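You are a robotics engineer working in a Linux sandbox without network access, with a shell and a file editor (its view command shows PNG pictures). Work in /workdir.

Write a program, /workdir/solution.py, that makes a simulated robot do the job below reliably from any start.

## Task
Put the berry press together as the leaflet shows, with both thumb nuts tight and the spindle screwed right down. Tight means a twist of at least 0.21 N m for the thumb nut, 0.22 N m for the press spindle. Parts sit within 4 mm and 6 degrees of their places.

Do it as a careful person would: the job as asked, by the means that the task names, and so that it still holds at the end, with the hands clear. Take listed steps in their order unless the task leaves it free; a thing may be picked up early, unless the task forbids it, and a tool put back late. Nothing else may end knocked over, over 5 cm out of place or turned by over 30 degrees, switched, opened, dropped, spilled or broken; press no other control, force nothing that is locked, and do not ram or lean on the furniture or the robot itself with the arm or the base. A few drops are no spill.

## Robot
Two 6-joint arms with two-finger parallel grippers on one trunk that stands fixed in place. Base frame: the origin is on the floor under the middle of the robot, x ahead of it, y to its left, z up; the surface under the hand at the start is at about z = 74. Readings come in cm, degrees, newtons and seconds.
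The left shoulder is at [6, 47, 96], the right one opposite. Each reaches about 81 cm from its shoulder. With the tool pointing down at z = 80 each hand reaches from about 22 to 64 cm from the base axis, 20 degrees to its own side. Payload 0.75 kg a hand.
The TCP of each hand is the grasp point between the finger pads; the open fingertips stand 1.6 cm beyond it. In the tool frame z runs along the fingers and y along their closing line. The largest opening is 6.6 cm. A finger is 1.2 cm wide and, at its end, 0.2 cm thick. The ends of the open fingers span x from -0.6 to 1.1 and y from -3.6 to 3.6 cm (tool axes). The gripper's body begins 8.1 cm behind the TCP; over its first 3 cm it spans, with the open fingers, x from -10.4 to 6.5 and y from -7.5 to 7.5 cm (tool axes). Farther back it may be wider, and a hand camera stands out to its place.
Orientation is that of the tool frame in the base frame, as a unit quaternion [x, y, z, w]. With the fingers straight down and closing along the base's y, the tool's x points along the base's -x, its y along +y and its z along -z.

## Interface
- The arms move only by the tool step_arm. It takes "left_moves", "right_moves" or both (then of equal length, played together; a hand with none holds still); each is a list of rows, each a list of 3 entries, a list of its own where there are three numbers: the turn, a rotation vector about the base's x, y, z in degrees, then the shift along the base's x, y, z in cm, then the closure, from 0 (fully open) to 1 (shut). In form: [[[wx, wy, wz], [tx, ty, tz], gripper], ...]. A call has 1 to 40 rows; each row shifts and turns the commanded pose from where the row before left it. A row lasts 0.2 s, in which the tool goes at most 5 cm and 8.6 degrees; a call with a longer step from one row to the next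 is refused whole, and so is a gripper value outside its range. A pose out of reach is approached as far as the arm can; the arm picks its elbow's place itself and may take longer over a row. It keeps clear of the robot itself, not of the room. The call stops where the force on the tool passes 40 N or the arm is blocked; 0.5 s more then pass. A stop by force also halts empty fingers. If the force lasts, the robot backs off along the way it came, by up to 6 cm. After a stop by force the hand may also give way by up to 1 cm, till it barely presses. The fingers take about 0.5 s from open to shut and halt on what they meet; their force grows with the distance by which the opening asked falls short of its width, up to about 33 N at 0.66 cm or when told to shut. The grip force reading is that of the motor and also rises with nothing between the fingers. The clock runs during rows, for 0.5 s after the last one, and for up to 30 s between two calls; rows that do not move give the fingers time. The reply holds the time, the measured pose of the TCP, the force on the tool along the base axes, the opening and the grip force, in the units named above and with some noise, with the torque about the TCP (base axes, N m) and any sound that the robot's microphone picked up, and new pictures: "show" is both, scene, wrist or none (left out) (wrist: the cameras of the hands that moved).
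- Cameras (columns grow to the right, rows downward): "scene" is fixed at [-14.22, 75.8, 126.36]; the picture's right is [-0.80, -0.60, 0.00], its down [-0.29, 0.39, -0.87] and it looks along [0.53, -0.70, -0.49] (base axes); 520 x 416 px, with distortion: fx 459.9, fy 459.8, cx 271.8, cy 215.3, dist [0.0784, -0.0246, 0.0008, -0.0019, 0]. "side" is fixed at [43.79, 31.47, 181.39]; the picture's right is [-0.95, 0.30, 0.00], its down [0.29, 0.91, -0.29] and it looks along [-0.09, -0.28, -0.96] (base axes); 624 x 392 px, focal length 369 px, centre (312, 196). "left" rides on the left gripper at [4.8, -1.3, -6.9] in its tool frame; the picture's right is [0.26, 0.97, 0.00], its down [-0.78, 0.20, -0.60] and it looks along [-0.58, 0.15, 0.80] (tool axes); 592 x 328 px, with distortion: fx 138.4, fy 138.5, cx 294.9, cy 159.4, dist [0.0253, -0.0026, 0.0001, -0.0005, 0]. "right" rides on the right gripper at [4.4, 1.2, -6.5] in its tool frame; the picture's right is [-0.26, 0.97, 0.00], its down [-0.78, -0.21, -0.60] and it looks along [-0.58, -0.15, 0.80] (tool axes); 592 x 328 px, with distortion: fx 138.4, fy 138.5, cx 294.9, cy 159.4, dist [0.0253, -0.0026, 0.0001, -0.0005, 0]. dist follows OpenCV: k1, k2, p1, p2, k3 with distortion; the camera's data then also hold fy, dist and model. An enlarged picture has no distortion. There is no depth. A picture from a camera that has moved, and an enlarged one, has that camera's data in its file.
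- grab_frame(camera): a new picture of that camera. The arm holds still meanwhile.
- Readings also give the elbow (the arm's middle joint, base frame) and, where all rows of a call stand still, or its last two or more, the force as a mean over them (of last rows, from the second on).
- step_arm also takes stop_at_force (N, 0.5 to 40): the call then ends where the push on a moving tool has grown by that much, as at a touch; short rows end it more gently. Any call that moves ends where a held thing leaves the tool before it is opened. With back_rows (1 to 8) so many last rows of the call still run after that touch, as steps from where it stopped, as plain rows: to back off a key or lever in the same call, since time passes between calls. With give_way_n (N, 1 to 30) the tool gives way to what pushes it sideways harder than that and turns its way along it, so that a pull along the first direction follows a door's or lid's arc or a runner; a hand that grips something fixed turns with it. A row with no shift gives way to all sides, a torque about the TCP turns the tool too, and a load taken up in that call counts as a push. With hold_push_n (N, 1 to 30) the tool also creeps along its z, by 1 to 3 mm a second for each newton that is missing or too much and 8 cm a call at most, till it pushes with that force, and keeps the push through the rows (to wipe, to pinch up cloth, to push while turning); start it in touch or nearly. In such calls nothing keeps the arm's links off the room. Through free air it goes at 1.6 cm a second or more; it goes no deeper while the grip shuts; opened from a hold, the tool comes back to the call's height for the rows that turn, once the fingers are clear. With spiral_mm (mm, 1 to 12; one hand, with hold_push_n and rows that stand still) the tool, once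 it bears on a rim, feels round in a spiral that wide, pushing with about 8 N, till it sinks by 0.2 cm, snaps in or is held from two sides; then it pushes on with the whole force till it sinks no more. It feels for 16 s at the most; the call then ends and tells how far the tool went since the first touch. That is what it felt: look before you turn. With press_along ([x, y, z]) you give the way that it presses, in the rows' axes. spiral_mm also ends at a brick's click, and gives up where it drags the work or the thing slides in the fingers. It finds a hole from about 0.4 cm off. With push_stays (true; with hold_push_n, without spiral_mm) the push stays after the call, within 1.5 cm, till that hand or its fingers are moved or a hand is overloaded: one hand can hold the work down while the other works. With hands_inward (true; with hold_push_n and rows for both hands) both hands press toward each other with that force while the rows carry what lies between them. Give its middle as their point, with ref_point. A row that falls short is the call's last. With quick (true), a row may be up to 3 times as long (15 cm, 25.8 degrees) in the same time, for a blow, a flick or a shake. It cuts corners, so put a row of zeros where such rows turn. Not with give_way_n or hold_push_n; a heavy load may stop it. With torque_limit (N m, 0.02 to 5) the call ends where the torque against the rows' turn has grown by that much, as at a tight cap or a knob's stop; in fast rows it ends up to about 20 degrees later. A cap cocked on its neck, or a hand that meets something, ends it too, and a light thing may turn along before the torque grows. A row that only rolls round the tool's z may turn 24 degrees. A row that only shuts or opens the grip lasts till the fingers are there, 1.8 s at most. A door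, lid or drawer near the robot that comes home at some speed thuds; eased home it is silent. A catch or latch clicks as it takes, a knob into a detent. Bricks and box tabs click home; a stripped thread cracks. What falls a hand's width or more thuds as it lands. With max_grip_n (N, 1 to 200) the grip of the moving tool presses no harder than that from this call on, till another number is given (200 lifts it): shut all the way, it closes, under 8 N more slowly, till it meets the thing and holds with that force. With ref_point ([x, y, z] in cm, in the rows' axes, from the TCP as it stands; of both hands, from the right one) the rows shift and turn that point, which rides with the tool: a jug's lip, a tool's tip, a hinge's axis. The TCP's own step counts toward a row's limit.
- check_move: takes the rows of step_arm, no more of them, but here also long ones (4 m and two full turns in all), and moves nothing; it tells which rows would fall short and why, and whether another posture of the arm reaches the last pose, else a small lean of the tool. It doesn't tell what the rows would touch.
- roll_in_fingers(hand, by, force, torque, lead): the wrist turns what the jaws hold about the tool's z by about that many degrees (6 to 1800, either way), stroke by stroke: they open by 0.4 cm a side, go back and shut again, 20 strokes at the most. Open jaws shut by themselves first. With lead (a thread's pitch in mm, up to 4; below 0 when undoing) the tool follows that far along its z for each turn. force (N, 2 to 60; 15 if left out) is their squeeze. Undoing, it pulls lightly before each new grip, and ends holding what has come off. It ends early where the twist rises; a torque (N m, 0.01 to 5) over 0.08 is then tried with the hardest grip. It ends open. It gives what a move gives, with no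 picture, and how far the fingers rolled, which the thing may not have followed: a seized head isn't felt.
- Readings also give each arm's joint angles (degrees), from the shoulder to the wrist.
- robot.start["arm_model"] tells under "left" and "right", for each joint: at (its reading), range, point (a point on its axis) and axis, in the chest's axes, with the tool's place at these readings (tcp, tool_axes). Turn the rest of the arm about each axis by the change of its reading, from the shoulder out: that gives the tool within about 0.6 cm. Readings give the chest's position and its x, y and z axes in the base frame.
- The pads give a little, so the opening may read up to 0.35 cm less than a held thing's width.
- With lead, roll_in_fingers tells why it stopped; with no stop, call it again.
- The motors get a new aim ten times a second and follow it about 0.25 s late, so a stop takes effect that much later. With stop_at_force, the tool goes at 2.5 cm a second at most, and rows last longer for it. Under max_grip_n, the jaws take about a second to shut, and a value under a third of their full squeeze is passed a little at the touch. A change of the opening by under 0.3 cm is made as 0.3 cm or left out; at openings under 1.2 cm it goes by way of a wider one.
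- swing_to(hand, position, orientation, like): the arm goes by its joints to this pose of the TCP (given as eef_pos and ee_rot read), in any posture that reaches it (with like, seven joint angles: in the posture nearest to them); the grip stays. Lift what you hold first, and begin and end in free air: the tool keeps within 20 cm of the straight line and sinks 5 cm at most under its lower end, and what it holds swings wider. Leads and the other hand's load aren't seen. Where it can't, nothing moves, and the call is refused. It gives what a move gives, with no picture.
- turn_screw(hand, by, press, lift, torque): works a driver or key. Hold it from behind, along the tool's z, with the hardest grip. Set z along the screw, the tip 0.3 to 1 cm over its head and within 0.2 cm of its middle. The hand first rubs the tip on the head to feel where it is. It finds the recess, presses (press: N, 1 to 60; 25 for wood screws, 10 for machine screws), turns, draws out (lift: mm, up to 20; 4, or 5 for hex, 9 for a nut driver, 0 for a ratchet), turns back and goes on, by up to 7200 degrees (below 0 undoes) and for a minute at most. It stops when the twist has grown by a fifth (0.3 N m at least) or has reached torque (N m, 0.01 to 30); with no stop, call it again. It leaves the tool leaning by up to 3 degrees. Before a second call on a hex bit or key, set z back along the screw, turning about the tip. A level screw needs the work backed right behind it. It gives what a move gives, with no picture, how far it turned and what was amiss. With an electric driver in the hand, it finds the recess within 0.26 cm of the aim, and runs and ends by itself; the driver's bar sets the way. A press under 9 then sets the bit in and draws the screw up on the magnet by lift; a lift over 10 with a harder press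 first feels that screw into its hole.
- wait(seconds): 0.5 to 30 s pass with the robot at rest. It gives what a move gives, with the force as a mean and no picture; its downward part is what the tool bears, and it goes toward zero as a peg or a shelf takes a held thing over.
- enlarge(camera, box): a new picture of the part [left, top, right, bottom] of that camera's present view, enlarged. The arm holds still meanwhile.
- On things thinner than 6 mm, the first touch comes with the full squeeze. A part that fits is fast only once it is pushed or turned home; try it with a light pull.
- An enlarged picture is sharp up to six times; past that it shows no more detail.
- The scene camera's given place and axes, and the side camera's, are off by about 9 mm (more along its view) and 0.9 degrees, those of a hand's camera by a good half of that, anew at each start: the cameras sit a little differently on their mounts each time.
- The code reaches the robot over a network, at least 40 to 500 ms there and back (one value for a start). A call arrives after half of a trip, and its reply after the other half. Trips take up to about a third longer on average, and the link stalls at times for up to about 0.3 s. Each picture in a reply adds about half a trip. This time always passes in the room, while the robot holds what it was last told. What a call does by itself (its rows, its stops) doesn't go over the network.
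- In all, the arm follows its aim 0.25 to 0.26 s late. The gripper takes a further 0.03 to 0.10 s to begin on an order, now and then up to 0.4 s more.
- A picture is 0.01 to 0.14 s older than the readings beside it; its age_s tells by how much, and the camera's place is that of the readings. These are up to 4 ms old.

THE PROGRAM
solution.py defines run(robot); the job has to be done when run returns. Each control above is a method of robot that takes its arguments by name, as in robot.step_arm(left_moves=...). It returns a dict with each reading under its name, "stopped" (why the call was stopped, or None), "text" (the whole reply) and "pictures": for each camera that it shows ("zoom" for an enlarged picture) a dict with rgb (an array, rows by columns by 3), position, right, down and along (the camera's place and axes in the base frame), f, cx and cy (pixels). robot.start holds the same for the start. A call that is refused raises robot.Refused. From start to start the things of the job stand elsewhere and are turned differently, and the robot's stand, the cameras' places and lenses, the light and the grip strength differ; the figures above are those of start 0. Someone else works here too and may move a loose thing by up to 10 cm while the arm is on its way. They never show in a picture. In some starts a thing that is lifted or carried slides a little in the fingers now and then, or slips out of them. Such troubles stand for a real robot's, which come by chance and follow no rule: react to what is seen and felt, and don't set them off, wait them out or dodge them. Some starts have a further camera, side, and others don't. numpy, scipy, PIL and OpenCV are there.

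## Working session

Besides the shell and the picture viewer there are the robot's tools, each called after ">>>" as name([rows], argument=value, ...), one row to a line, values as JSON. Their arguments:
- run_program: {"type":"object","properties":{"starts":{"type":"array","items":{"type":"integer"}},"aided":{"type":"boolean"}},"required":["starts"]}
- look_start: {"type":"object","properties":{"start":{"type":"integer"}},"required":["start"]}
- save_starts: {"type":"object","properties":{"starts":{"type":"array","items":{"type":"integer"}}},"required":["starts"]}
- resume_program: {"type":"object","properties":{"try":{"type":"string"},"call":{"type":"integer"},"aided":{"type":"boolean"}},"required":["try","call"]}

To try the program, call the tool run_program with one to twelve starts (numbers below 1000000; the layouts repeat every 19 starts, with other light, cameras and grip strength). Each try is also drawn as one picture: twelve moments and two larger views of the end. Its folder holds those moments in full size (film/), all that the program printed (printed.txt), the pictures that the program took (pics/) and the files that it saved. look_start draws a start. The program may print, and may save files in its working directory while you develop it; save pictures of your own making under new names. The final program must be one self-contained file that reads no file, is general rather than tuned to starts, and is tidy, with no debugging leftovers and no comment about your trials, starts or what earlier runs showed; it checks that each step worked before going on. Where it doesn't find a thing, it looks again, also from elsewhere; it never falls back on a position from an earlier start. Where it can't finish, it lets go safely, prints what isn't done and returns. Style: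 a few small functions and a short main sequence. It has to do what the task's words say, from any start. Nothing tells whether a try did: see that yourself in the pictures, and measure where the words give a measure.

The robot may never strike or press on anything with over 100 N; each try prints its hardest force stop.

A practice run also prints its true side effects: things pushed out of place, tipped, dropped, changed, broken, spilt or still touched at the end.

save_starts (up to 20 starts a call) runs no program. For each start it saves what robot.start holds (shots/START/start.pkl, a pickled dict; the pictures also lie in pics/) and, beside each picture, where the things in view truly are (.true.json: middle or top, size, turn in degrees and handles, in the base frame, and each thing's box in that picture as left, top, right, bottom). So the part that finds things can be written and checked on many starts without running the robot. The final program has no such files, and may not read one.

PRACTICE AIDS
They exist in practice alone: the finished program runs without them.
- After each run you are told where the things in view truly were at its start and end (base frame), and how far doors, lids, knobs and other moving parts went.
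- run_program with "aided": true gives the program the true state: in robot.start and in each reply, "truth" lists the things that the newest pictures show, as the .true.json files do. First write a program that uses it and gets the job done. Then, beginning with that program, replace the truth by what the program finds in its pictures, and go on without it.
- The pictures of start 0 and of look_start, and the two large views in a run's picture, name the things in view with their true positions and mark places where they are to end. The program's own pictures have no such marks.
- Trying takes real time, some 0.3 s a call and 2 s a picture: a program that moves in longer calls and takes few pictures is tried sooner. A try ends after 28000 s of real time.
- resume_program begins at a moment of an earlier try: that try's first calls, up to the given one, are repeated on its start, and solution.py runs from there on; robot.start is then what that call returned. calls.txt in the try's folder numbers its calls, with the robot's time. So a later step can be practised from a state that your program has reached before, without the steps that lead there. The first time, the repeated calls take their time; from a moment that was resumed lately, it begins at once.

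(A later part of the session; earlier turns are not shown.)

```bash
cd /workdir/dev; cat arm.py plan.py
```

```text
from world import *


# ------------------------------------------------------------------ one arm
# Joints: waist, shoulder (from upright), elbow (from straight), forearm roll, wrist pitch, wrist roll.

STIFFNESS = 2.3                                            # of shoulder and elbow, N m per degree
STICTION = np.array([0.13, 0.95, 0.42, 0.1, 0.12, 0.1])  # how far a joint's aim must lead it before it moves
DRAG = np.array([0, -0.33, -0.03, 0, 0, 0])                # the lead in the middle of that band
SAG = np.array([0, 0.55, 0.5, 0, 0, 0])                    # a further lag, which the force doesn't show
LIMITS = np.array([[-150, -60, 10, -170, 8, -172], [150, 79, 150, 170, 123, 172]])


class Mishap(Exception):
    """Something went wrong that is worth another try."""


def ease(s):
    s = np.clip(s, 0, 1)
    return s * s * (3 - 2 * s)


class Hand:
    """An arm with its gripper and camera, in the world's frame.

    errors: true less read, as learnt from the pictures: six joints, the shoulder's place, a step of the camera's mount."""

    def __init__(self, robot, side, base):
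        self.robot, self.side, self.base = robot, side, base
        model = robot.start['arm_model'][side]
        points = np.array(model['point'] + [model['tcp']])[[1, 3, 5, 7]]
        self.shoulder, self.lengths = points[0] + robot.start['chest position'], norm(np.diff(points, axis=0), axis=1)
        self.first_doubt = np.diag(np.square([1.5, 1.5, 2, 4, 3, 4, 1.2, 1.2, 0.6, 0, 0, 0, 0, 0, 0]))
        self.errors, self.doubt = np.zeros(15), self.first_doubt + np.diag(np.square([0] * 9 + [0.35, 0.35, 0.6, 0.4, 0.4, 0.4]))
        self.stray, self.closure, self.load, self.hold, self.hop = np.zeros(15), 0., None, None, None
        self.read = self.aim = self.solve(self.read_pose(robot.start))
        self.drift = 10
        self.note(robot.start)
        self.mount = inv(self.read_pose(robot.start)) @ View(robot.start['pictures'][side]).read
        self.lens = View(robot.start['pictures'][side])

    # -- kinematics in the robot's base frame, and in the world's

    def chain(self, q):
        upper, fore, hand = self.lengths
        waist, shoulder, elbow, roll, pitch, twist = np.moveaxis(q, -1, 0)
        return shift(*self.shoulder) @ rz(waist) @ ry(shoulder) @ shift(z=upper) @ ry(elbow) @ shift(z=fore) @ rz(roll) @ ry(pitch) @ shift(z=hand) @ rz(twist)

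    def solve(self, T, least_bend=0):
        upper, fore, hand = self.lengths
        x, y, z = np.moveaxis(T[..., :3, 3] - hand * T[..., :3, 2] - self.shoulder, -1, 0)
        elbow = np.arccos(np.clip((x * x + y * y + z * z - upper ** 2 - fore ** 2) / (2 * upper * fore), -1, np.cos(np.radians(least_bend))))
        shoulder = np.arctan2(np.hypot(x, y), z) - np.arctan2(fore * np.sin(elbow), upper + fore * np.cos(elbow))
        R = ry(-np.degrees(shoulder + elbow)) @ rz(-np.degrees(np.arctan2(y, x))) @ T
        return np.degrees(np.stack([np.arctan2(y, x), shoulder, elbow, np.arctan2(R[..., 1, 2], R[..., 0, 2]),
                                    np.arccos(np.clip(R[..., 2, 2], -1, 1)), np.arctan2(R[..., 2, 1], -R[..., 2, 0])], -1))

    def tool_at(self, read, errors=None):
        errors = self.errors if errors is None else errors
        return self.base @ shift(*errors[6:9]) @ self.chain(read + errors[:6])

    def camera_at(self, read, errors=None):
        errors = self.errors if errors is None else errors
        return self.tool_at(read, errors) @ self.mount @ motion(errors[9:])

    def joints_for(self, tools):
        """The readings at which the tool truly has these poses, or comes as near as it can."""
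        return np.clip(self.solve(inv(self.base @ shift(*self.errors[6:9])) @ tools, 25 + self.errors[2]) - self.errors[:6], *LIMITS)

    def slopes(self, pose_at):
        """Steps of the tool or the camera, in its own axes, per unit of each error."""
        moved = np.array([pose_at(self.read, self.errors + 0.01 * e) for e in np.eye(15)])
        return gap(shift(), inv(pose_at(self.read)) @ moved).T / 0.01

    @property
    def pose(self):
        return self.tool_at(self.read)

    def strain(self, tools):
        """How awkward these tool poses are for the arm; infinite where it can't hold them well."""
        _, shoulder, elbow, roll, pitch, twist = np.moveaxis(self.joints_for(tools), -1, 0)
        cost = (np.maximum(48 - elbow, 0) / 16) ** 2 + ((180 - lean(tools)) / 40) ** 2 + (roll / 60) ** 2 + (20 / pitch) ** 2 + (twist / 150) ** 4
        fine = (elbow > 26) & (elbow < 135) & (shoulder < 77) & (np.abs(roll) < 150) & (pitch > 16) & (pitch < 118) & (np.abs(twist) < 165)
        return np.where(fine & (lean(tools) > 95), cost, np.inf)

    # -- readings

    def read_pose(self, reply):
        T = shift(*reply[self.side + '_eef_pos'])
        T[:3, :3] = Rotation.from_quat(reply[self.side + '_ee_rot']).as_matrix()
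        return T

    def moved_to(self, read):
        travel = np.abs(read - self.read).max()
        self.doubt = self.doubt + np.diag(np.square([0.1] * 6 + [0.06] * 3 + [0] * 6)) * (0.05 + travel / 30)
        self.read, self.drift = read, self.drift + (travel / 10) ** 2
        self.carry_load()

    def carry_load(self):
        if self.load:
            self.load.pose = self.pose @ self.hold

    def note(self, reply, free=True):
        """Takes a reply in. In free air the force tells how far shoulder and elbow lag, and so where the motors aim."""
        self.moved_to(self.solve(self.read_pose(reply)))
        self.opening, self.torque = reply[self.side + '_finger_gap'], np.array(reply[self.side + '_ft_torque'])
        self.force = np.array(reply.get(self.side + '_mean force', reply[self.side + '_contact_force']))
        wrists = self.chain(self.read + np.vstack([np.zeros(6), np.eye(6) / 100])) @ [0, 0, -self.lengths[2], 1]
        weight = self.load.kind.weight if self.load else 0
        self.lead = (wrists[0] - wrists[1:])[:, :3] @ (self.force + weight * UP) * np.degrees(1) / STIFFNESS * [0, 1, 1, 0, 0, 0]
        if free:
            self.drift = (self.drift + 0.05) / (self.drift + 1.05)
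            self.aim = self.aim + self.drift * (self.read + self.lead - self.aim)
        if np.abs(self.read + self.lead - self.aim).max() > 8:
            self.aim = self.read + self.lead

    # -- moving

    def leads(self, path):
        """How far the aims have to lead on this way through joint readings."""
        reach = norm(carry(self.chain(path[-1]), [0, 0, -10])[:2] - self.shoulder[:2])
        slip, leads = np.zeros(6), []
        for step in np.diff(path, axis=0, prepend=[self.read]):
            slip = np.clip(slip + step / 0.12, -1, 1)
            leads.append((DRAG + slip * STICTION) * [1, reach / 55, 1, 1, 1, 1])
        return np.array(leads)

    def rows_to(self, aims):
        poses = self.chain(np.vstack([self.aim, aims]) - SAG)
        steps, self.aim = gap(poses[:-1], poses[1:]), aims[-1]
        parts = np.ceil(np.maximum(norm(steps[:, :3], axis=1) / 4.9, norm(steps[:, 3:], axis=1) / 8.5) + 1e-6).astype(int)
        return [[list(step[3:]), list(step[:3]), self.closure] for step in np.repeat(steps / parts[:, None], parts, axis=0)]

    def send(self, rows, free, **options):
        for first in range(0, len(rows), 40):
            reply = self.robot.step_arm(**{self.side + '_moves': rows[first:first + 40]}, **options)
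            self.note(reply, free and first + 40 >= len(rows))
            if reply['stopped']:
                self.aim, self.drift = self.read + self.lead, 10
                return reply['stopped']

    def follow(self, path, free=True, **options):
        """Runs through joint readings, a row each; tells why it was stopped, if it was. free: no touch is expected."""
        stopped = self.send(self.rows_to(path + self.leads(path)) + [[[0, 0, 0], [0, 0, 0], self.closure]] * 2, free, **options)
        if stopped and self.load:
            self.note(self.robot.wait(seconds=0.6), False)
        if self.load and self.opening < self.hop.width - 0.55:
            raise Mishap(f'the {self.load.kind.name} slipped out of the fingers')
        if stopped and free:
            raise Mishap(stopped)
        return stopped

    def line(self, *goals, pace=1.5):
        """Joint readings along straight ways from pose to pose, at about `pace` cm a row."""
        poses = [self.pose]
        for goal in goals:
            step = gap(poses[-1], goal)
            rows = int(np.ceil(max(norm(step[:3]) / pace, norm(step[3:]) / 4) + 1e-6))
            poses += list(nudge(poses[-1], ease(np.arange(1, rows + 1) / rows)[:, None] * step))
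        return self.joints_for(np.array(poses[1:]))

    def off(self, goal):
        """How far the tool, or the foot of its load, is beside where this pose has it; height counts less."""
        points = carry(self.hold, self.load.kind.foot) if self.load else [[0, 0, 1]]
        return norm((carry(goal, points) - carry(self.pose, points)) * [1, 1, 0.3], axis=1).max()

    def move(self, goal, within=0.3, pace=1.5, free=True):
        """Goes straight to a pose; tries again while it is farther off than that."""
        for _ in range(4):
            self.follow(self.line(goal, pace=pace), free)
            if self.off(goal) < within:
                break

    def haul(self, way):
        """Takes the tool along a way against a steady drag: the aims move on by what is still missing of the next short step."""
        start, length = self.pose, norm(way)
        for _ in range(10 + int(2 * length)):
            done = (self.pose - start)[:3, 3] @ unit(way)
            missing = self.joints_for(shift(*unit(way) * (done + 0.7)) @ start) - self.read
            aims = np.linspace(self.aim, self.aim + missing * [2 if self.hop.width else 1, 1, 1, 1, 1, 0.5], 4)[1:]
            if done > length - 0.3 or self.send(self.rows_to(aims), False):
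                break

    def open_to(self, opening, at=None, **options):
        """Moves the fingers, with the joints at rest in the middle of their friction."""
        rows = self.rows_to((self.read if at is None else self.joints_for(at)) + self.leads(self.read[None]))
        self.closure = float(np.clip(1 - opening / WIDEST, 0, 1))
        self.send(rows + [[[0, 0, 0], [0, 0, 0], self.closure]], False, **options)

    def picture(self, points=None):
        """What the hand's camera sees; enlarged to these points, if any are given."""
        if points is None:
            view = View(self.robot.grab_frame(camera=self.side)['pictures'][self.side])
        else:
            self.lens.pose = self.camera_at(self.read)
            view = View(self.robot.enlarge(camera=self.side, box=self.lens.frame(points, 5))['pictures']['zoom'])
        self.moved_to(self.solve(view.read @ inv(self.mount)))
        view.source, view.joints, view.opening, view.pose = self, self.read, self.opening, self.camera_at(self.read)
        return view

    def limbs(self):
        """The arm's bulk, as models with their poses."""
        q = self.read + self.errors[:6]
        upper = self.base @ shift(*self.shoulder + self.errors[6:9]) @ rz(q[0]) @ ry(q[1])
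        return [(LIMB, upper), (LIMB, upper @ shift(z=self.lengths[0]) @ ry(q[2])), (BODY_MODEL, self.pose)]


class Eye:
    """The fixed camera."""

    def __init__(self, robot, base):
        self.robot, self.lens = robot, View(robot.start['pictures']['scene'])
        self.pose, self.doubt, self.stray = base @ self.lens.read, spread(1.2, 1.2), np.zeros(6)

    def picture(self, points):
        self.lens.pose = self.pose
        view = View(self.robot.enlarge(camera='scene', box=self.lens.frame(points, 6))['pictures']['zoom'])
        view.source, view.pose = self, self.pose
        return view
from arm import *


# ------------------------------------------------------------------ planning

RNG = np.random.default_rng(0)
Hop = namedtuple('Hop', 'part hand grasp width source spot turn')
Hop.__doc__ = """One pick and place: the tool's pose in the part's axes, the spots from and to which it goes, and how the part is turned there."""


def way_out(kind, tools):
    """The way on which open fingers leave a part: as nearly up as their closing line allows, but straight back from under the spindle's handle."""
    closing = tools[..., :3, 1]
    return -tools[..., :3, 2] if kind is SPINDLE else unit(UP - closing * closing[..., 2:])


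def backed(kind, tools, distance):
    result = tools.copy()
    result[..., :3, 3] += way_out(kind, tools) * np.asarray(distance)[..., None]
    return result


def hover_height(kind, pose, tools):
    """How far the fingers have to back off to be clear of the part."""
    tips, way = tools[..., :3, 3] + TIP_Z * tools[..., :3, 2], way_out(kind, tools)
    return np.clip((way @ carry(pose, kind.model.cloud).T).max(-1) - (way * tips).sum(-1) + 1.5, 2.7, 8)


def levelled(kind, pose):
    """A round part's pose, spun so that its y is level."""
    side = np.cross(UP, pose[:3, 2])
    if not kind.round or norm(side) < 0.03:
        return pose
    x, y, _ = side @ pose[:3, :3]
    return pose @ rz(np.degrees(np.arctan2(-x, y)))


def in_sight(hand, tools, points):
    """The share of these points that the hand's camera has in the band between its fingers and the picture's top."""
    x, y, z = np.moveaxis(carry(inv(tools), points) - hand.mount[:3, 3], -1, 0)
    return ((x > -0.45 * z) & (x < 0.24 * z) & (np.abs(y) < 1.5 * z)).mean(-1)


def grasp_costs(hand, kind, spot, cloud):
    """For every grasp of a part on this spot (only the present one, if it is held): its cost, and how the part is best turned for it."""
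    pose, rise, turns = spot.pose, spot.rise, kind.turns if spot.turns is None else spot.turns
    grasps, widths = (inv(hand.hold)[None], np.array([hand.hop.width])) if hand.load else (kind.grasps, kind.widths)
    tools = pose @ turns @ grasps[:, None]
    costs = hand.strain(tools) + (np.abs(tools[..., 2, 1]) / 0.5) ** 2
    some = np.nonzero(costs < 14)
    tools, opening = tools[some], widths[some[0]] + PLAY
    stages = [tools, backed(kind, tools, 1.2), backed(kind, tools, hover_height(kind, pose, tools)), shift(z=rise / 2 + 0.7) @ tools, shift(z=rise + 1.5) @ tools]
    cost = np.max([costs[some]] + [hand.strain(stage) for stage in (stages[2], stages[4])], axis=0)
    if spot.on:
        cost += 2 * np.maximum(1 - in_sight(hand, stages[4], carry(spot.on.pose, BASE.samples)) / 0.35, 0) ** 2
    cloud = cloud[norm(cloud - pose[:3, 3], axis=1) < 26 + rise]
    room = np.where(cost < 16, 2., 0)
    for k, stage in enumerate(stages):
        free = room > 0.1
        room[free] = np.minimum(room[free], tool_room(stage[free], opening[free], cloud))
    costs = np.full(costs.shape, np.inf)
    costs[some] = np.where(room > 0.1, cost + (0.3 / np.maximum(room, 0.1)) ** 2, np.inf)
    return costs.min(1), turns[costs.argmin(1)]


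def free_places(bench, kind, rest, cloud, cost=0):
    """Spots on the board or the table, handy and clear of all else, for a part that is put down like this."""
    around, spots = cKDTree(cloud[cloud[:, 2] > -0.5, :2]), []
    places = grid(np.arange(-22, 9, 2), np.arange(-48, 49, 2))
    places = np.c_[places, floor_at(places)]
    for yaw in [0] if kind.round and rest[2, 2] > 0.99 else range(0, 180 if rest[2, 2] > 0.99 else 360, 30):
        points = places[:, None] + carry(rz(yaw) @ rest, kind.model.cloud[::1 + len(kind.model.cloud) // 60])
        free = (np.ptp(floor_at(points * [[[[0.96]]], [[[1.04]]]]), axis=(0, 2)) == 0) & (np.abs(points[..., 0] + 7) < 17.5).all(1)
        free &= around.query(points[..., :2], distance_upper_bound=2.5)[0].min(1) > 2.5
        for handy in carry(bench.hands[0].base, [(32, y, 75) for y in (0, 0, 0, 25, -25)]):
            if free.any():
                place = places[free][(norm(places - handy, axis=1) - 3 * places[:, 2])[free].argmin()]
                free &= norm(places - place, axis=1) > 7
                spots.append(Spot(shift(*place) @ rz(yaw) @ rest, cost=cost))
    return spots


def parking(bench, part, cloud):
    """Other spots where a part can be put down, to be taken again otherwise or by the other hand."""
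    kind = part.kind
    spots = [spot for spot in SOCKETS.get(kind, []) if norm(cloud - carry(spot.pose, [0, 0, 5.5]), axis=1).min() > 1.6]
    for rest, cost in kind.parks:
        spots += free_places(bench, kind, rest, cloud, cost)
    return [spot for spot in spots if spot.turns is not None or part.strayed_from(kind.nearest(spot.pose, part.pose)) > 1.5]


def filling_order(bench, kind):
    """The seats of this kind, ordered so that the ones that are filled first hinder the others least."""
    def cost(seat):
        filled = np.vstack([cloud] + [carry(other.pose, kind.model.cloud) for other in seats if other is not seat])
        return min(min(grasp_costs(hand, kind, seat, filled)[0] + kind.costs) for hand in bench.hands)

    seats, cloud, order = list(bench.seats[kind]), bench.cloud(*bench.loose(kind)), []
    while seats:
        order.insert(0, min(seats, key=cost))
        seats.remove(order[0])
    return order


def way_in(bench):
    """How the base gets to where one arm reaches all of it from above: straight toward the robot, then slantwise.

    Returns the two stops, the parts that lie in the way, and the level points that the base sweeps."""
    def swept(corner, end):
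        low = BASE.model.cloud[BASE.model.cloud[:, 2] < 2.1][::2, :2]
        return cKDTree((np.vstack([np.linspace((0, 0), corner, 8), np.linspace(corner, end, 6)])[:, None] + low).reshape(-1, 2))

    def blocks(points):
        return way.query(points[:, :2], distance_upper_bound=1.5)[0].min() < 1.5

    straight, aside = grid(np.arange(0, 14, 0.5), span(10, 0.5)).T
    corners, ends, options = np.c_[-straight, 0 * aside], np.c_[-straight - np.abs(aside), aside], []
    reach = np.array([norm(ends - carry(hand.base, hand.shoulder)[:2], axis=1) for hand in bench.hands])
    costs = (np.maximum(reach - 53, 0) ** 2 + [[0], [2]]).min(0) + 0.25 * norm(ends, axis=1) + (straight > 0) / 2
    for k in np.argsort(np.where(ends[:, 0] > -14.2, costs, np.inf)):
        if options and costs[k] > min(options)[0]:
            break
        way = swept(corners[k], ends[k])
        if not blocks(STANDS.cloud):
            options.append((costs[k] + 2 * sum(blocks(part.cloud) for part in bench.loose()), k))
    k = min(options)[1]
    way = swept(corners[k], ends[k])
    return [corners[k], ends[k]], [part for part in bench.loose() if blocks(part.cloud)], way.data


def plan(bench, parts, goals, whim=0, dislike=0):
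    """The first hop of the cheapest chain of hops that brings one of the parts to one of the goals, or None.

    whim: how much chance is added to the costs, so that a second try goes another way. dislike: a further cost for each grasp."""
    def add(spot, cloud):
        spots.append(spot)
        tables.append([grasp_costs(hand, kind, spot, cloud) for hand in bench.hands])

    kind, spots, tables = parts[0].kind, [], []
    cloud = bench.cloud(*bench.riders(parts[0])) if len(parts) == 1 else bench.cloud()
    for part in parts:
        add(Spot(levelled(kind, part.pose), part.depth_in(SOCKETS.get(kind, []) + goals), np.inf), bench.cloud(part))
    ends = [np.inf] * len(parts) + [0] * len(goals)
    for batch in (lambda: goals), (lambda: parking(bench, parts[0], cloud)):
        for spot in batch():
            add(spot, cloud)
        costs = np.array([[table[0] for table in pair] for pair in tables])
        costs += whim * RNG.random(costs.shape)
        hops = costs[:, None] + costs + kind.costs + dislike + np.array([spot.cost + 4 for spot in spots])[:, None, None]
        cheapest, onward = hops.min((2, 3)), np.r_[ends, np.full(len(spots) - len(ends), np.inf)]
        for _ in range(2):
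            onward[len(ends):] = (cheapest + onward).min(1)[len(ends):]
        totals = cheapest[:len(parts)] + onward
        if totals.min() < 10:
            break
    if np.isfinite(totals.min()):
        source, to = np.unravel_index(totals.argmin(), totals.shape)
        h, g = np.unravel_index(hops[source, to].argmin(), hops.shape[2:])
        part, taken, put = parts[source], tables[source][h][1][g], tables[to][h][1][g]
        grasp = inv(part.pose) @ spots[source].pose @ taken @ kind.grasps[g]
        return Hop(part, bench.hands[h], grasp, kind.widths[g], Spot(part.pose, spots[source].rise), spots[to], put @ kind.grasps[g] @ inv(grasp))


def plan_onward(bench, hop, spots):
    """The hop carried on to the best of these spots, with the part as it now lies in the fingers; None if no spot will do."""
    options = [(*grasp_costs(hop.hand, hop.part.kind, spot, bench.cloud(hop.part)), spot) for spot in spots]
    costs, turns, spot = min(options, key=lambda option: option[0][0] + option[2].cost, default=([np.inf], None, None))
    return hop._replace(grasp=inv(hop.hand.hold), spot=spot, turn=turns[0]) if np.isfinite(costs[0]) else None


def plan_slide(bench, place):
    """A hop that takes the base up to 5 cm nearer to a place, and that way.

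    It goes along the line through the base's middle and the fingers; the arm is stiffest where that line meets its shoulder."""
    base, way = bench.base, np.r_[place - bench.base.pose[:2, 3], 0]
    outward = unit(carry(BASE.grasps, [[PAD_X, 0, 1]])[:, 0] * [1, 1, 0]) @ base.pose[:3, :3].T
    forward, pushing = outward * np.sign(BASE.widths - 0.1)[:, None], BASE.widths == 0
    in_line = np.array([outward @ unit((carry(hand.base, hand.shoulder) - base.middle) * [1, 1, 0]) for hand in bench.hands])
    ahead = forward @ unit(way)
    dislike = np.where(ahead > 0.5, 30 * (1 - ahead) + pushing * (200 * (1 - in_line) + (lean(BASE.grasps) > 160) * 5), np.inf)
    hop = plan(bench, [base], [Spot(shift(*unit(way) * min(norm(way), 5)) @ base.pose)], dislike=dislike)
    if not hop:
        return None, way
    forward = forward[np.abs(BASE.grasps - hop.grasp).sum((1, 2)).argmin()]
    return hop, forward * min(forward @ way + (hop.width == 0), 5)


def plan_stroke(bench, part):
    """A hop that only takes hold of a part on its thread, and how many degrees clockwise it can be turned in that hold."""
    kind, cloud, options = part.kind, bench.cloud(part), []
    pose = shift(*part.pose[:3, 3]) @ rz(heading(part.pose))
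    for hand in bench.hands:
        for g in np.flatnonzero((lean(kind.grasps) > 141) & (kind.costs == 0)):
            tools = pose @ rz(np.arange(0, -720, -15)) @ kind.grasps[g]
            costs = np.maximum(hand.strain(tools), hand.strain(backed(kind, tools, 3)))
            costs[np.tile(tool_room(tools[:24], kind.widths[g] + PLAY, cloud) < 0.2, 2)] = np.inf
            smooth = np.abs(np.diff(hand.joints_for(tools), axis=0)).max(1) < 40
            for first in range(0, 24, 24 // len(kind.turns)):
                steps = min(np.argmin(np.r_[(np.isfinite(costs[1:]) & smooth)[first:], False]), 18)
                worth = steps - (180 - lean(kind.grasps[g])) / 4 - costs[first:first + steps + 1].max() / 2
                options.append((worth, len(options), 15 * steps, Hop(part, hand, inv(pose) @ tools[first], kind.widths[g], Spot(part.pose), None, None)))
    worth, _, angle, hop = max(options)
    return (hop, angle) if np.isfinite(worth) and angle else (None, 0)


def clearance(hand, tools, cloud):
    """How much room (5 at the most) the gripper and its load have at these poses."""
    free = tool_room(tools, max(hand.opening, WIDEST * (1 - hand.closure)), cloud)
    if hand.load:
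        points = carry(tools @ hand.hold, hand.load.kind.model.cloud[::2])
        free = np.minimum(free, np.minimum(cKDTree(cloud).query(points, distance_upper_bound=5)[0], open_room(points)).min(1))
    return np.minimum(free, 5)


def route(hand, goal, cloud):
    """Joint readings for a way through free air to these: straight up as far as is needed, across and down; slowly where it is narrow."""
    def raised(joints, level):
        tool = hand.tool_at(joints)
        rises = np.arange(1, min(level - carry(tool, lowest)[:, 2].min(), 22), 1.2)
        return np.vstack([joints, *(hand.joints_for(shift(z=rise) @ tool) for rise in rises)])

    tried, lowest = [], carry(hand.hold, hand.load.kind.model.corners) if hand.load else [[0, 0, TIP_Z]]
    for level in (0, 5, 8, 12, 16, 21, 26):
        stops = np.vstack([raised(hand.read, level), raised(goal, level)[::-1]])
        path = np.vstack([hand.read] + [np.linspace(a, b, 2 + int(norm((b - a) / [1.5, 1.5, 2.5, 5, 4, 6])))[1:] for a, b in zip(stops, stops[1:])])
        tools = hand.tool_at(path)
        steps, free = gap(tools[:-1], tools[1:]), clearance(hand, tools, cloud)
        aside = np.r_[0, np.cumsum(norm(steps * [1, 1, 0.2, 0.1, 0.1, 0.1], axis=1))]
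        wanted = np.minimum(np.minimum(free[0] + 0.3 * aside, free[-1] + 0.3 * (aside[-1] - aside)) - 0.3, 2.5)
        tried.append((max((wanted - free).max(), 0) + level / 100, len(tried), path, steps, free))
        if (free >= wanted).all():
            break
    _, _, path, steps, free = min(tried)
    lengths = np.maximum(norm(steps[:, :3], axis=1), norm(steps[:, 3:], axis=1) / 2) + 1e-6
    done = np.cumsum(lengths) - lengths / 2
    paces = np.minimum(np.clip(0.5 + free[1:], 1, 4), np.sqrt(0.2 + 1.5 * np.minimum(done, lengths.sum() - done)))
    rows = np.r_[0, np.cumsum(lengths / paces)]
    marks = np.linspace(0, rows[-1], 3 + int(rows[-1]))[1:]
    return np.transpose([np.interp(marks, rows, joint) for joint in path.T])


def viewpoint(hand, target, distance, cloud, slant=0):
    """A tool pose at which the hand's camera has the target in clear view, about `slant` degrees from above."""
    way, tilt, roll, extra = grid(np.arange(0, 360, 15), np.arange(0, 76, 7.5), np.arange(0, 360, 30), [0, 4, 8, 14]).T
    tools = shift(*target) @ rz(way) @ ry(180 - tilt) @ rz(roll) @ motion(np.outer(distance + extra, [0, 0, -1, 0, 0, 0])) @ ry(8) @ shift(*-hand.mount[:3, 3])
    costs = hand.strain(tools) + ((tilt - slant) / 20) ** 2 + extra / 4 + (norm(hand.joints_for(tools) - hand.read, axis=1) / 120) ** 2
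    order = np.argsort(costs)[:min(300, np.isfinite(costs).sum())]
    free = order[tool_room(tools[order], WIDEST, cloud) > 3]
    return tools[free[0]] if len(free) else None
```

```bash
cd /workdir/dev; cat see.py
```

```text
from plan import *
from scipy.linalg import block_diag


# ------------------------------------------------------------------ seeing

def best_step(sights, frame, slopes, doubt, rounds=4, count=1500):
    """Searches, from coarse to fine, for the errors that bring edges onto the pictures'. sights: pairs of a view and edges.

    The edges move by `slopes @ errors` in the frame's axes; `doubt` is the errors' covariance."""
    root = np.linalg.cholesky(doubt + 1e-9 * np.eye(len(doubt)))
    sights = [(view, Edges(*(x[::1 + len(edges.point) // 250] for x in edges))) for view, edges in sights if len(edges.point) >= 8]
    sways = [norm(view.pull(edges.point, view.across(edges.point, edges.along), frame) @ slopes @ root, axis=1).mean() for view, edges in sights]
    pool, size = np.zeros((1, len(doubt))), 1.3
    for _ in range(rounds if sights else 0):
        draws = np.vstack([pool, pool[RNG.integers(len(pool), size=count)] + size * RNG.standard_normal((count, len(doubt)))])
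        steps = draws @ (slopes @ root).T
        moves = frame @ motion(steps) @ inv(frame)
        scores = sum(view.rate(edges, moves, max(2, 2 ** round(np.log2(0.5 * size * sway + 1e-9)))) * min(len(edges.point), 60)
                     for (view, edges), sway in zip(sights, sways))
        seen = np.linalg.pinv(slopes @ root, 1e-3) @ steps.T
        pool = seen.T[np.argsort(-scores * np.exp(-(seen ** 2).sum(0) / 150))[:25]]
        size *= 0.45
    return root @ pool[0]


TINTS = dict(  # log (red / green), log (blue / green) and log green, each less the board's
    floor=[(0, 0, 0), (0, 0, -0.5), (-0.41, 0.04, 0.25), (-0.41, 0.04, -0.3), (-0.14, 0.01, -0.1), (-0.28, 0.03, 0), (-0.2, 0.15, -1.2)],
    blue=[(-0.38, 0.31, 0.2), (-0.3, 0.25, -0.4)], steel=[(-0.23, 0.18, 0.6), (-0.17, 0.13, 0.1), (-0.12, 0.09, -0.3)],
    beech=[(-0.2, -0.02, 0.7), (-0.1, -0.08, 0.55), (-0.02, -0.13, 0.25), (0.03, -0.18, -0.1)],
    oak=[(0.1, -0.29, -0.1), (0.06, -0.22, 0.3), (0, -0.15, 0.5)], brass=[(-0.25, -0.1, 0.8), (-0.23, -0.2, 0.7), (-0.15, -0.38, 0.6), (0, -0.55, 0.3), (0.05, -0.6, -0.2)])
TINTS['bright'] = TINTS['mirror'] = TINTS['steel']
TILTS = np.array([shift()] + [turn(axis, sign * angle) for angle in (12, 25, 40, 55) for sign in (1, -1) for axis in (0, 1)])


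def tints(rgb):
    red, green, blue = np.moveaxis(np.log(np.clip(rgb, 0, 255) + 5), -1, 0)
    return np.stack([red - green, blue - green, green], -1)


def dropped(kind, turns, places):
    """Poses with these turns that have the part's middle over these places and touch the floor."""
    poses = turns.copy()
    poses[:, :3, 3] = np.c_[places, np.zeros(len(places))] - turns[:, :3, :3] @ kind.model.middle
    points = carry(poses, kind.model.cloud[::1 + len(kind.model.cloud) // 80])
    poses[:, 2, 3] += (floor_at(points) - points[..., 2]).max(1)
    return poses, np.ptp(floor_at(points), axis=1) > 0


def distinct(kind, poses, scores, count, apart):
    """Indices of the best poses that differ from each other."""
    order, chosen = np.argsort(-scores)[:3000], []
    corners = carry(poses[order], kind.model.corners)
    while len(order) and len(chosen) < count:
        chosen.append(order[0])
        far = norm(corners - corners[0], axis=2).max(1) > apart
        order, corners = order[far], corners[far]
    return np.array(chosen, int)


def guesses(kind, view, likeness):
    """Resting poses at which a part would cover pixels that look like it, each with the share of such pixels."""
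    def alike(points, every=1):
        u, v = np.moveaxis(np.clip(view.project(points) + 1.5, 0, view.size + 1).astype(int), -1, 0)
        return padded[kind.stuff_of[::every], v, u].mean(-1)

    def cover(poses):
        return alike(carry(poses, kind.samples))

    padded = np.pad(likeness, ((0, 0), (1, 1), (1, 1)), constant_values=0.2)
    places, found = grid(np.arange(-25, 15, 0.6), np.arange(-48, 48, 0.6)), []
    for rest in kind.rests:
        poses = []
        for T in rz(np.arange(0, 1 if kind.round and abs(rest[2, 2]) > 0.99 else 360, 10)) @ rest:
            marks = (kind.samples[::7] - kind.model.middle) @ T[:3, :3].T + carry(rest, kind.model.middle) * UP
            likely = np.argsort(-alike(np.c_[places, floor_at(places)][:, None] + marks, 7))[:30]
            poses.append(dropped(kind, np.tile(T, (30, 1, 1)), places[likely])[0])
        poses = np.concatenate(poses)
        poses = poses[distinct(kind, poses, cover(poses), 12 // len(kind.rests) + 2, 1.5)]
        which, tilt, x, y = grid(range(len(poses)), range(len(TILTS)), span(0.8, 0.4), span(0.8, 0.4)).T
        which, tilt = which.astype(int), tilt.astype(int)
        poses, on_edge = dropped(kind, TILTS[tilt] @ poses[which], carry(poses, [kind.model.middle])[which, 0, :2] + np.c_[x, y])
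        scores = cover(poses) * np.where(tilt == 0, 1, np.where(on_edge, 0.97, 0.8))
        best = scores.reshape(-1, 25).argmax(1) + np.arange(0, len(poses), 25)
        found += [(scores[k], poses[k]) for k in best[distinct(kind, poses[best], scores[best], 72 // len(kind.rests), 0.3)]]
    for spot in SOCKETS.get(kind, []):
        found += [(1.6 * cover(T), T) for T in spot.pose @ (kind.turns if spot.turns is None else spot.turns)]
    return [(score, pose) for score, pose in found if score > 0.45]


def resting_doubt(kind, pose, sideways=0.4):
    """The doubt of a part that was just found: small in height and tilt where it lies flat on one level."""
    floors = floor_at(carry(pose, kind.model.cloud))
    flat = min(norm(rest[2, :3] - pose[2, :3]) for rest in kind.rests) < 0.02 and np.ptp(floors) == 0
    return spread((sideways, sideways, 0.1 if flat else 0.3), (1.5, 1.5, 6) if flat else 7, inv(pose) @ shift(*carry(pose, kind.model.middle)))


def sliding(far):
    """The doubt of a thing that may have slid about that far."""
    return spread((far, far, 0), (0, 0, 7 * far))


def standing_parts():
    """The base, and the staves and posts in their stands."""
    return [Part(BASE, shift(), sliding(0.1)), *(Part(STAVE, slot, spread((0.04, 0.04, 0.01), 0.7)) for slot in RACK), *(Part(POST, stand, sliding(0.2)) for stand in POST_STANDS)]


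def find_board(picture, table_height=74):
    """The pose of the robot's base frame in the world's, from a fixed camera."""
    view, tried = View(picture), []
    scene = GROUND + [(part.kind.model, part.pose) for part in standing_parts()]
    for x, y, yaw in grid([35, 47, 59], [-16, -4, 8], [-15, 0, 15]):
        board = shift(x, y, table_height - TABLE_Z) @ rz(yaw)
        view.pose = inv(board) @ view.read
        edges = view.outline(scene, range(1, len(scene)), 12)
        steps = grid(span(7, 1), span(7, 1), [0], [0], [0], [-5, 0, 5])
        scores = view.rate(edges, motion(steps), 8)
        tried += [(scores[k], board @ motion(steps[k])) for k in np.argsort(-scores)[:2]]
    found = []
    for _, board in sorted(tried, key=lambda t: -t[0])[:6]:
        view.pose = inv(board) @ view.read
        edges = view.outline(scene, range(1, len(scene)))
        move = motion(best_step([(view, edges)], shift(), np.eye(6), spread(1, (0.5, 0.5, 2))))
        found.append((view.rate(edges, move[None], 2)[0], board @ move))
    board = max(found, key=lambda t: t[0])[1]
    return inv(shift(*board[:2, 3], table_height - TABLE_Z) @ rz(heading(board)))


class Bench:
    """All that is believed about the hands and the parts."""

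    def __init__(self, robot):
        base = find_board(robot.start['pictures']['scene'])
        self.hands, self.parts = [Hand(robot, side, base) for side in ('left', 'right')], standing_parts()
        self.base, self.eye, self.lost, self.lookouts, self.mishaps = self.parts[0], Eye(robot, base), [], [], 0
        self.seats = {kind: [Spot(place, rise, on=self.base, turns=ANY_WAY if kind is SPINDLE else None) for place in places] for kind, (places, rise) in SEATS.items()}

    def scene(self, view):
        """The ground, the parts and what the picture can show of the robot, as they stood for it."""
        def fingers(tool, opening):
            return [(model, tool @ shift(y=side * opening / 2)) for model, side in FINGERS]

        platform = [(PLATFORM, self.hands[0].base)]
        if view.source is self.eye:
            view.pose = self.eye.pose
            arms = [piece for hand in self.hands for piece in fingers(hand.pose, hand.opening) + hand.limbs()]
            return GROUND + [(part.kind.model, part.pose) for part in self.parts] + arms + platform
        hand = view.source
        tool, view.pose = hand.tool_at(view.joints), hand.camera_at(view.joints)
        return GROUND + [(part.kind.model, tool @ hand.hold if part is hand.load else part.pose) for part in self.parts] + fingers(tool, view.opening) + platform

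    def index(self, part):
        return len(GROUND) + self.parts.index(part)

    def landmarks(self, *without):
        """The board, its stands and the parts that lie still."""
        return [1, 2] + [self.index(part) for part in self.parts if part not in (*without, *(hand.load for hand in self.hands))]

    def loose(self, kind=None):
        """The parts (of one kind) that aren't in the press yet."""
        return [part for part in self.parts[1:] if not part.seat and kind in (None, part.kind)]

    def riders(self, part):
        """A part with what is seated on it."""
        return [other for other in self.parts if other is part or other.seat and other.seat.on is part]

    def fingertips(self):
        return len(GROUND) + len(self.parts) + np.arange(2)

    def adjust(self, thing, step):
        thing.stray = thing.stray + step
        if thing in self.hands:
            thing.errors = thing.errors + step
        elif thing is self.eye:
            thing.pose = thing.pose @ motion(step)
        else:
            move = thing.pose @ motion(step) @ inv(thing.pose)
            for part in self.riders(thing):
                part.pose = move @ part.pose
        for hand in self.hands:
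            if hand.load is thing:
                hand.hold = hand.hold @ motion(step)
            hand.carry_load()

    def equations(self, view, wanted, things, reach):
        """For each edge point: how it moves with the things' steps, how far it is off (both in units of its noise), and a weight."""
        edges = view.outline(self.scene(view), wanted)
        if not len(edges.point):
            return np.zeros((0, sum(len(thing.stray) for thing in things) + 2))
        sharpness = view.f[0] / norm(edges.point - view.pose[:3, 3], axis=1)
        across, miss, weight = view.match(edges, round(reach * np.clip(0.1 * np.median(sharpness), 1, 3)))
        columns = []
        for thing in things:
            if thing in self.hands:
                carried = np.isin(edges.thing, [*self.fingertips(), thing.load and self.index(thing.load)])[:, None]
                columns.append(carried * view.pull(edges.point, across, thing.pose) @ thing.slopes(thing.tool_at)
                               - (thing is view.source) * view.pull(edges.point, across, view.pose) @ thing.slopes(thing.camera_at))
            elif thing is self.eye:
                columns.append(-view.pull(edges.point, across, view.pose) * (thing is view.source))
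            else:
                columns.append(np.isin(edges.thing, [*map(self.index, self.riders(thing))])[:, None] * view.pull(edges.point, across, thing.pose))
        noise = np.hypot(0.35, 0.025 * sharpness)
        found, expected = np.bincount(edges.thing, weight)[edges.thing], np.bincount(edges.thing)[edges.thing]
        return np.c_[np.c_[np.hstack(columns), miss] / noise[:, None], weight / (1 + found / 40) * np.clip(5 * found / expected - 0.5, 0, 1)]

    def refine(self, views, wanted, things, reaches=(4, 3, 2)):
        """Least squares: adjusts the things till the wanted edges lie on the pictures'. Returns the doubts that remain."""
        prior = inv(block_diag(*(thing.doubt + 1e-8 * np.eye(len(thing.stray)) for thing in things)))
        ends = np.cumsum([len(thing.stray) for thing in things])
        blocks = [slice(end - len(thing.stray), end) for thing, end in zip(things, ends)]
        for reach in reaches:
            rows = np.vstack([self.equations(view, wanted, things, reach) for view in views])
            J, miss, step = rows[:, :-2], rows[:, -2], np.zeros(len(prior))
            for width in (reach, 2, 1.5, 1.5):
                weight = rows[:, -1] / (1 + ((miss - J @ step) / (1.5 * width)) ** 2) ** 2
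                certainty = prior + J.T * weight @ J
                step = np.linalg.solve(certainty, J.T * weight @ miss - prior @ np.concatenate([thing.stray for thing in things]))
            for thing, block in zip(things, blocks):
                self.adjust(thing, step[block])
        doubt = inv(certainty)
        return [doubt[block, block] for block in blocks]

    def settle(self, views, wanted, things, reaches=(4, 3, 2)):
        """Refines, and takes the outcome as what is believed from now on."""
        for thing, doubt in zip(things, self.refine(views, wanted, things, reaches)):
            thing.doubt, thing.stray = doubt, 0 * thing.stray

    def support(self, view, wanted):
        """The share of these things' edges that the picture bears out."""
        edges = view.outline(self.scene(view), wanted, 3)
        if not len(edges.point):
            return 0.
        across, miss, weight = view.match(edges, 4)
        tolerance = np.hypot(0.7, 0.06 * view.f[0] / norm(edges.point - view.pose[:3, 3], axis=1))
        return float(np.minimum(2 * weight, 1) * np.exp(-0.5 * (miss / tolerance) ** 2) @ balance(across) * len(miss) / (len(miss) + 8))

    def calibrate(self, views):
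        """Finds how the camera sits on its hand, from the outlines of the fingers."""
        hand, view = views[0].source, views[0]
        edges = view.outline(self.scene(view), self.fingertips(), 3)
        self.adjust(hand, np.r_[np.zeros(9), best_step([(view, edges)], view.pose, -np.eye(6), hand.doubt[9:, 9:])])
        self.settle(views, self.fingertips(), [hand], (4, 3, 2, 2))
        return min(self.support(view, self.fingertips()) for view in views)

    def set_eye(self):
        """Finds the fixed camera's pose."""
        view, wanted = self.eye.picture(BOARD.corners), self.landmarks()
        self.adjust(self.eye, best_step([(view, view.outline(self.scene(view), wanted))], view.pose, -np.eye(6), self.eye.doubt, 6))
        self.refine([view], wanted, [self.eye])
        views = [view] + [self.eye.picture(points) for points in (self.base.corners, np.vstack([part.corners for part in self.parts[1:11]]))]
        self.settle(views, wanted, [self.eye, *self.parts], (5, 3, 2, 2))
        return self.support(views[1], [self.index(self.base)])

    def pin(self, thing, views, wanted, widenings, enough):
        """Searches for a hand's errors or a part's pose; casts wider, by one more doubt after the other, till the support is enough."""
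        def restore(states):
            for other, state in zip(things, states):
                vars(other).update(state)

        things, tried = self.hands + self.parts, []
        start, doubt = [dict(vars(other)) for other in things], thing.doubt + 1e-8 * np.eye(len(thing.stray))
        for more in [0, *widenings]:
            restore(start)
            thing.doubt = doubt + more
            sights = [(view, view.outline(self.scene(view), wanted)) for view in views]
            frame, slopes = (views[0].pose, -thing.slopes(thing.camera_at)) if thing in self.hands else (thing.pose, np.eye(6))
            self.adjust(thing, best_step(sights, frame, slopes, thing.doubt, *((6, 2500) if tried or np.trace(doubt) > 150 else (3, 600))))
            self.refine(views, wanted, [thing])
            counts = np.minimum([len(edges.point) for _, edges in sights], 60)
            support = counts @ [self.support(view, wanted) for view in views] / max(counts.sum(), 1)
            tried.append((support - min(thing.stray @ np.linalg.solve(doubt, thing.stray) / 300, 0.15), support, [dict(vars(other)) for other in things]))
            if tried[-1][0] > enough or counts.sum() < 50:
                break
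        _, support, states = max(tried, key=lambda t: t[0])
        restore(states if support > 0.25 else start)
        return support

    def likeness(self, view, kind):
        """How much each pixel looks like each stuff of this kind of part; it counts little on known things and far from the board."""
        width, height = view.size // 4
        rays = view.rays(4 * grid(range(height), range(width))[:, ::-1] + 1.5)
        which = cast(self.scene(view), view.pose[:3, 3], rays)[2].reshape(height, width)
        x, y, _ = (view.pose[:3, 3] + rays * (1 - view.pose[2, 3]) / np.minimum(rays[:, 2:], -0.01)).T
        taken = (which > 1) | ((np.abs(x + 5) > 23) | (np.abs(y) > 52)).reshape(height, width)
        taken = cv2.resize(np.float32(taken), tuple(view.size)) > 0.3
        tint = tints(view.rgb)
        if view.f[0] == view.source.lens.f[0] and (which == 1).sum() > 60:
            view.source.board_tint = np.median(cv2.resize(tint, (width, height))[which == 1], axis=0)
        tint = np.float32((tint - view.source.board_tint) * [1, 1, 0.15])
        apart = {name: np.min([norm(tint - np.float32([r, b, 0.15 * g]), axis=2) for r, b, g in shades], axis=0) for name, shades in TINTS.items()}
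        nearest = np.min(list(apart.values()), axis=0)
        likes = (np.clip(0.5 + (apart['floor'] - apart[stuff]) / 0.08, 0, 1) * np.clip(1.5 - (apart[stuff] - nearest) / 0.06, 0, 1) for stuff in kind.stuffs)
        return np.array([cv2.GaussianBlur(np.where(taken, 0.2, like), (0, 0), view.f[0] / 150) for like in likes])

    def try_pose(self, views, kind, pose):
        """A part fitted from this pose on, and how well the pictures bear it out; less if it would be sunk into the floor."""
        part = Part(kind, pose, resting_doubt(kind, pose))
        self.parts.append(part)
        support = self.pin(part, views, [self.index(part)], [], 1)
        part.stray, sunk = np.zeros(6), np.sort(floor_at(part.cloud) - part.cloud[:, 2])[-3]
        return support * np.clip(1.3 - sunk, 0, 1), self.parts.pop()

    def identify(self, views, kind):
        """The best fit of a part of this kind to what no known thing accounts for in the first picture."""
        def promise(guess):
            cover, pose = guess
            return cover * views[0].rate(views[0].outline(GROUND + [(kind.model, pose)], [len(GROUND)], 6), nudges, 4).max()

        nudges = motion(grid(*[span(0.4, 0.2)] * 3, [0], [0], [0]))
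        best = sorted(guesses(kind, views[0], self.likeness(views[0], kind)), key=promise)[-8:]
        fits = [(cover, *self.try_pose(views, kind, pose)) for cover, pose in best]
        return max(((support * min(cover + 0.2, 1), part) for cover, support, part in fits), key=lambda fit: fit[0], default=(0, None))

    def cloud(self, *without):
        """Points on all that stands in the way, with the front edge of the robot's own platform."""
        platform = carry(self.hands[0].base, grid([18], np.arange(-60, 60, 1.), [77.5, 83.5]))
        return np.vstack([STANDS.cloud, platform] + [part.cloud for part in self.parts if part not in without])

    def look(self, hand, part=None, also=np.zeros((0, 3))):
        """Corrects the hand and the parts from a wide picture and enlarged ones of a part; tells how well that part is borne out."""
        views, press = [hand.picture()], self.riders(self.base)
        shaky = self.base.doubt[0, 0] > 0.3 ** 2
        self.bearing = self.pin(hand, views, self.landmarks(part, *press * bool(shaky)), [hand.first_doubt * (k / 6) ** 2 for k in range(1, 7)], 0.4)
        if part:
            views += [camera.picture(np.vstack([part.corners, also])) for camera in (hand, self.eye)]
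        if shaky or self.support(views[0], [self.index(self.base)]) < 0.3:
            self.pin(self.base, views, [*map(self.index, press)], [sliding(1), sliding(4)], 0.4)
        if part not in (None, self.base):
            self.pin(part, views[1:], [self.index(part)], [8 * part.doubt, 35 * part.doubt], 0.5)
        for other in self.parts:
            other.loosen(sliding(0.01))
        self.settle(views, self.landmarks(part) + ([self.index(part)] if part else []), [hand, self.eye, *self.parts])
        return max(self.support(view, [self.index(part)]) for view in views[1:]) if part else views[0]

    def search(self, hand, kinds):
        """Looks for a part of each of these kinds that isn't known yet."""
        def close_ups(part):
            return [camera.picture(part.middle + 1.3 * (part.corners - part.middle)) for camera in (hand, self.eye)]

        wide = self.look(hand)
        for kind in kinds:
            last = next((part for part in self.lost if part.kind is kind), None)
            fits = [(0.4, None)]
            if last and wide.inside(wide.project(last.corners)).all():
                support, part = self.try_pose(close_ups(last), kind, last.pose)
                fits.append((support - 0.1, part))
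            if fits[-1][0] < 0.6:
                quality, part = self.identify([wide], kind)
                fits += [self.identify(close_ups(part), kind)] if quality > 0.3 else []
            _, part = max(fits, key=lambda fit: fit[0])
            if part:
                self.parts.append(part)
                self.lost = [other for other in self.lost if other is not last]
```

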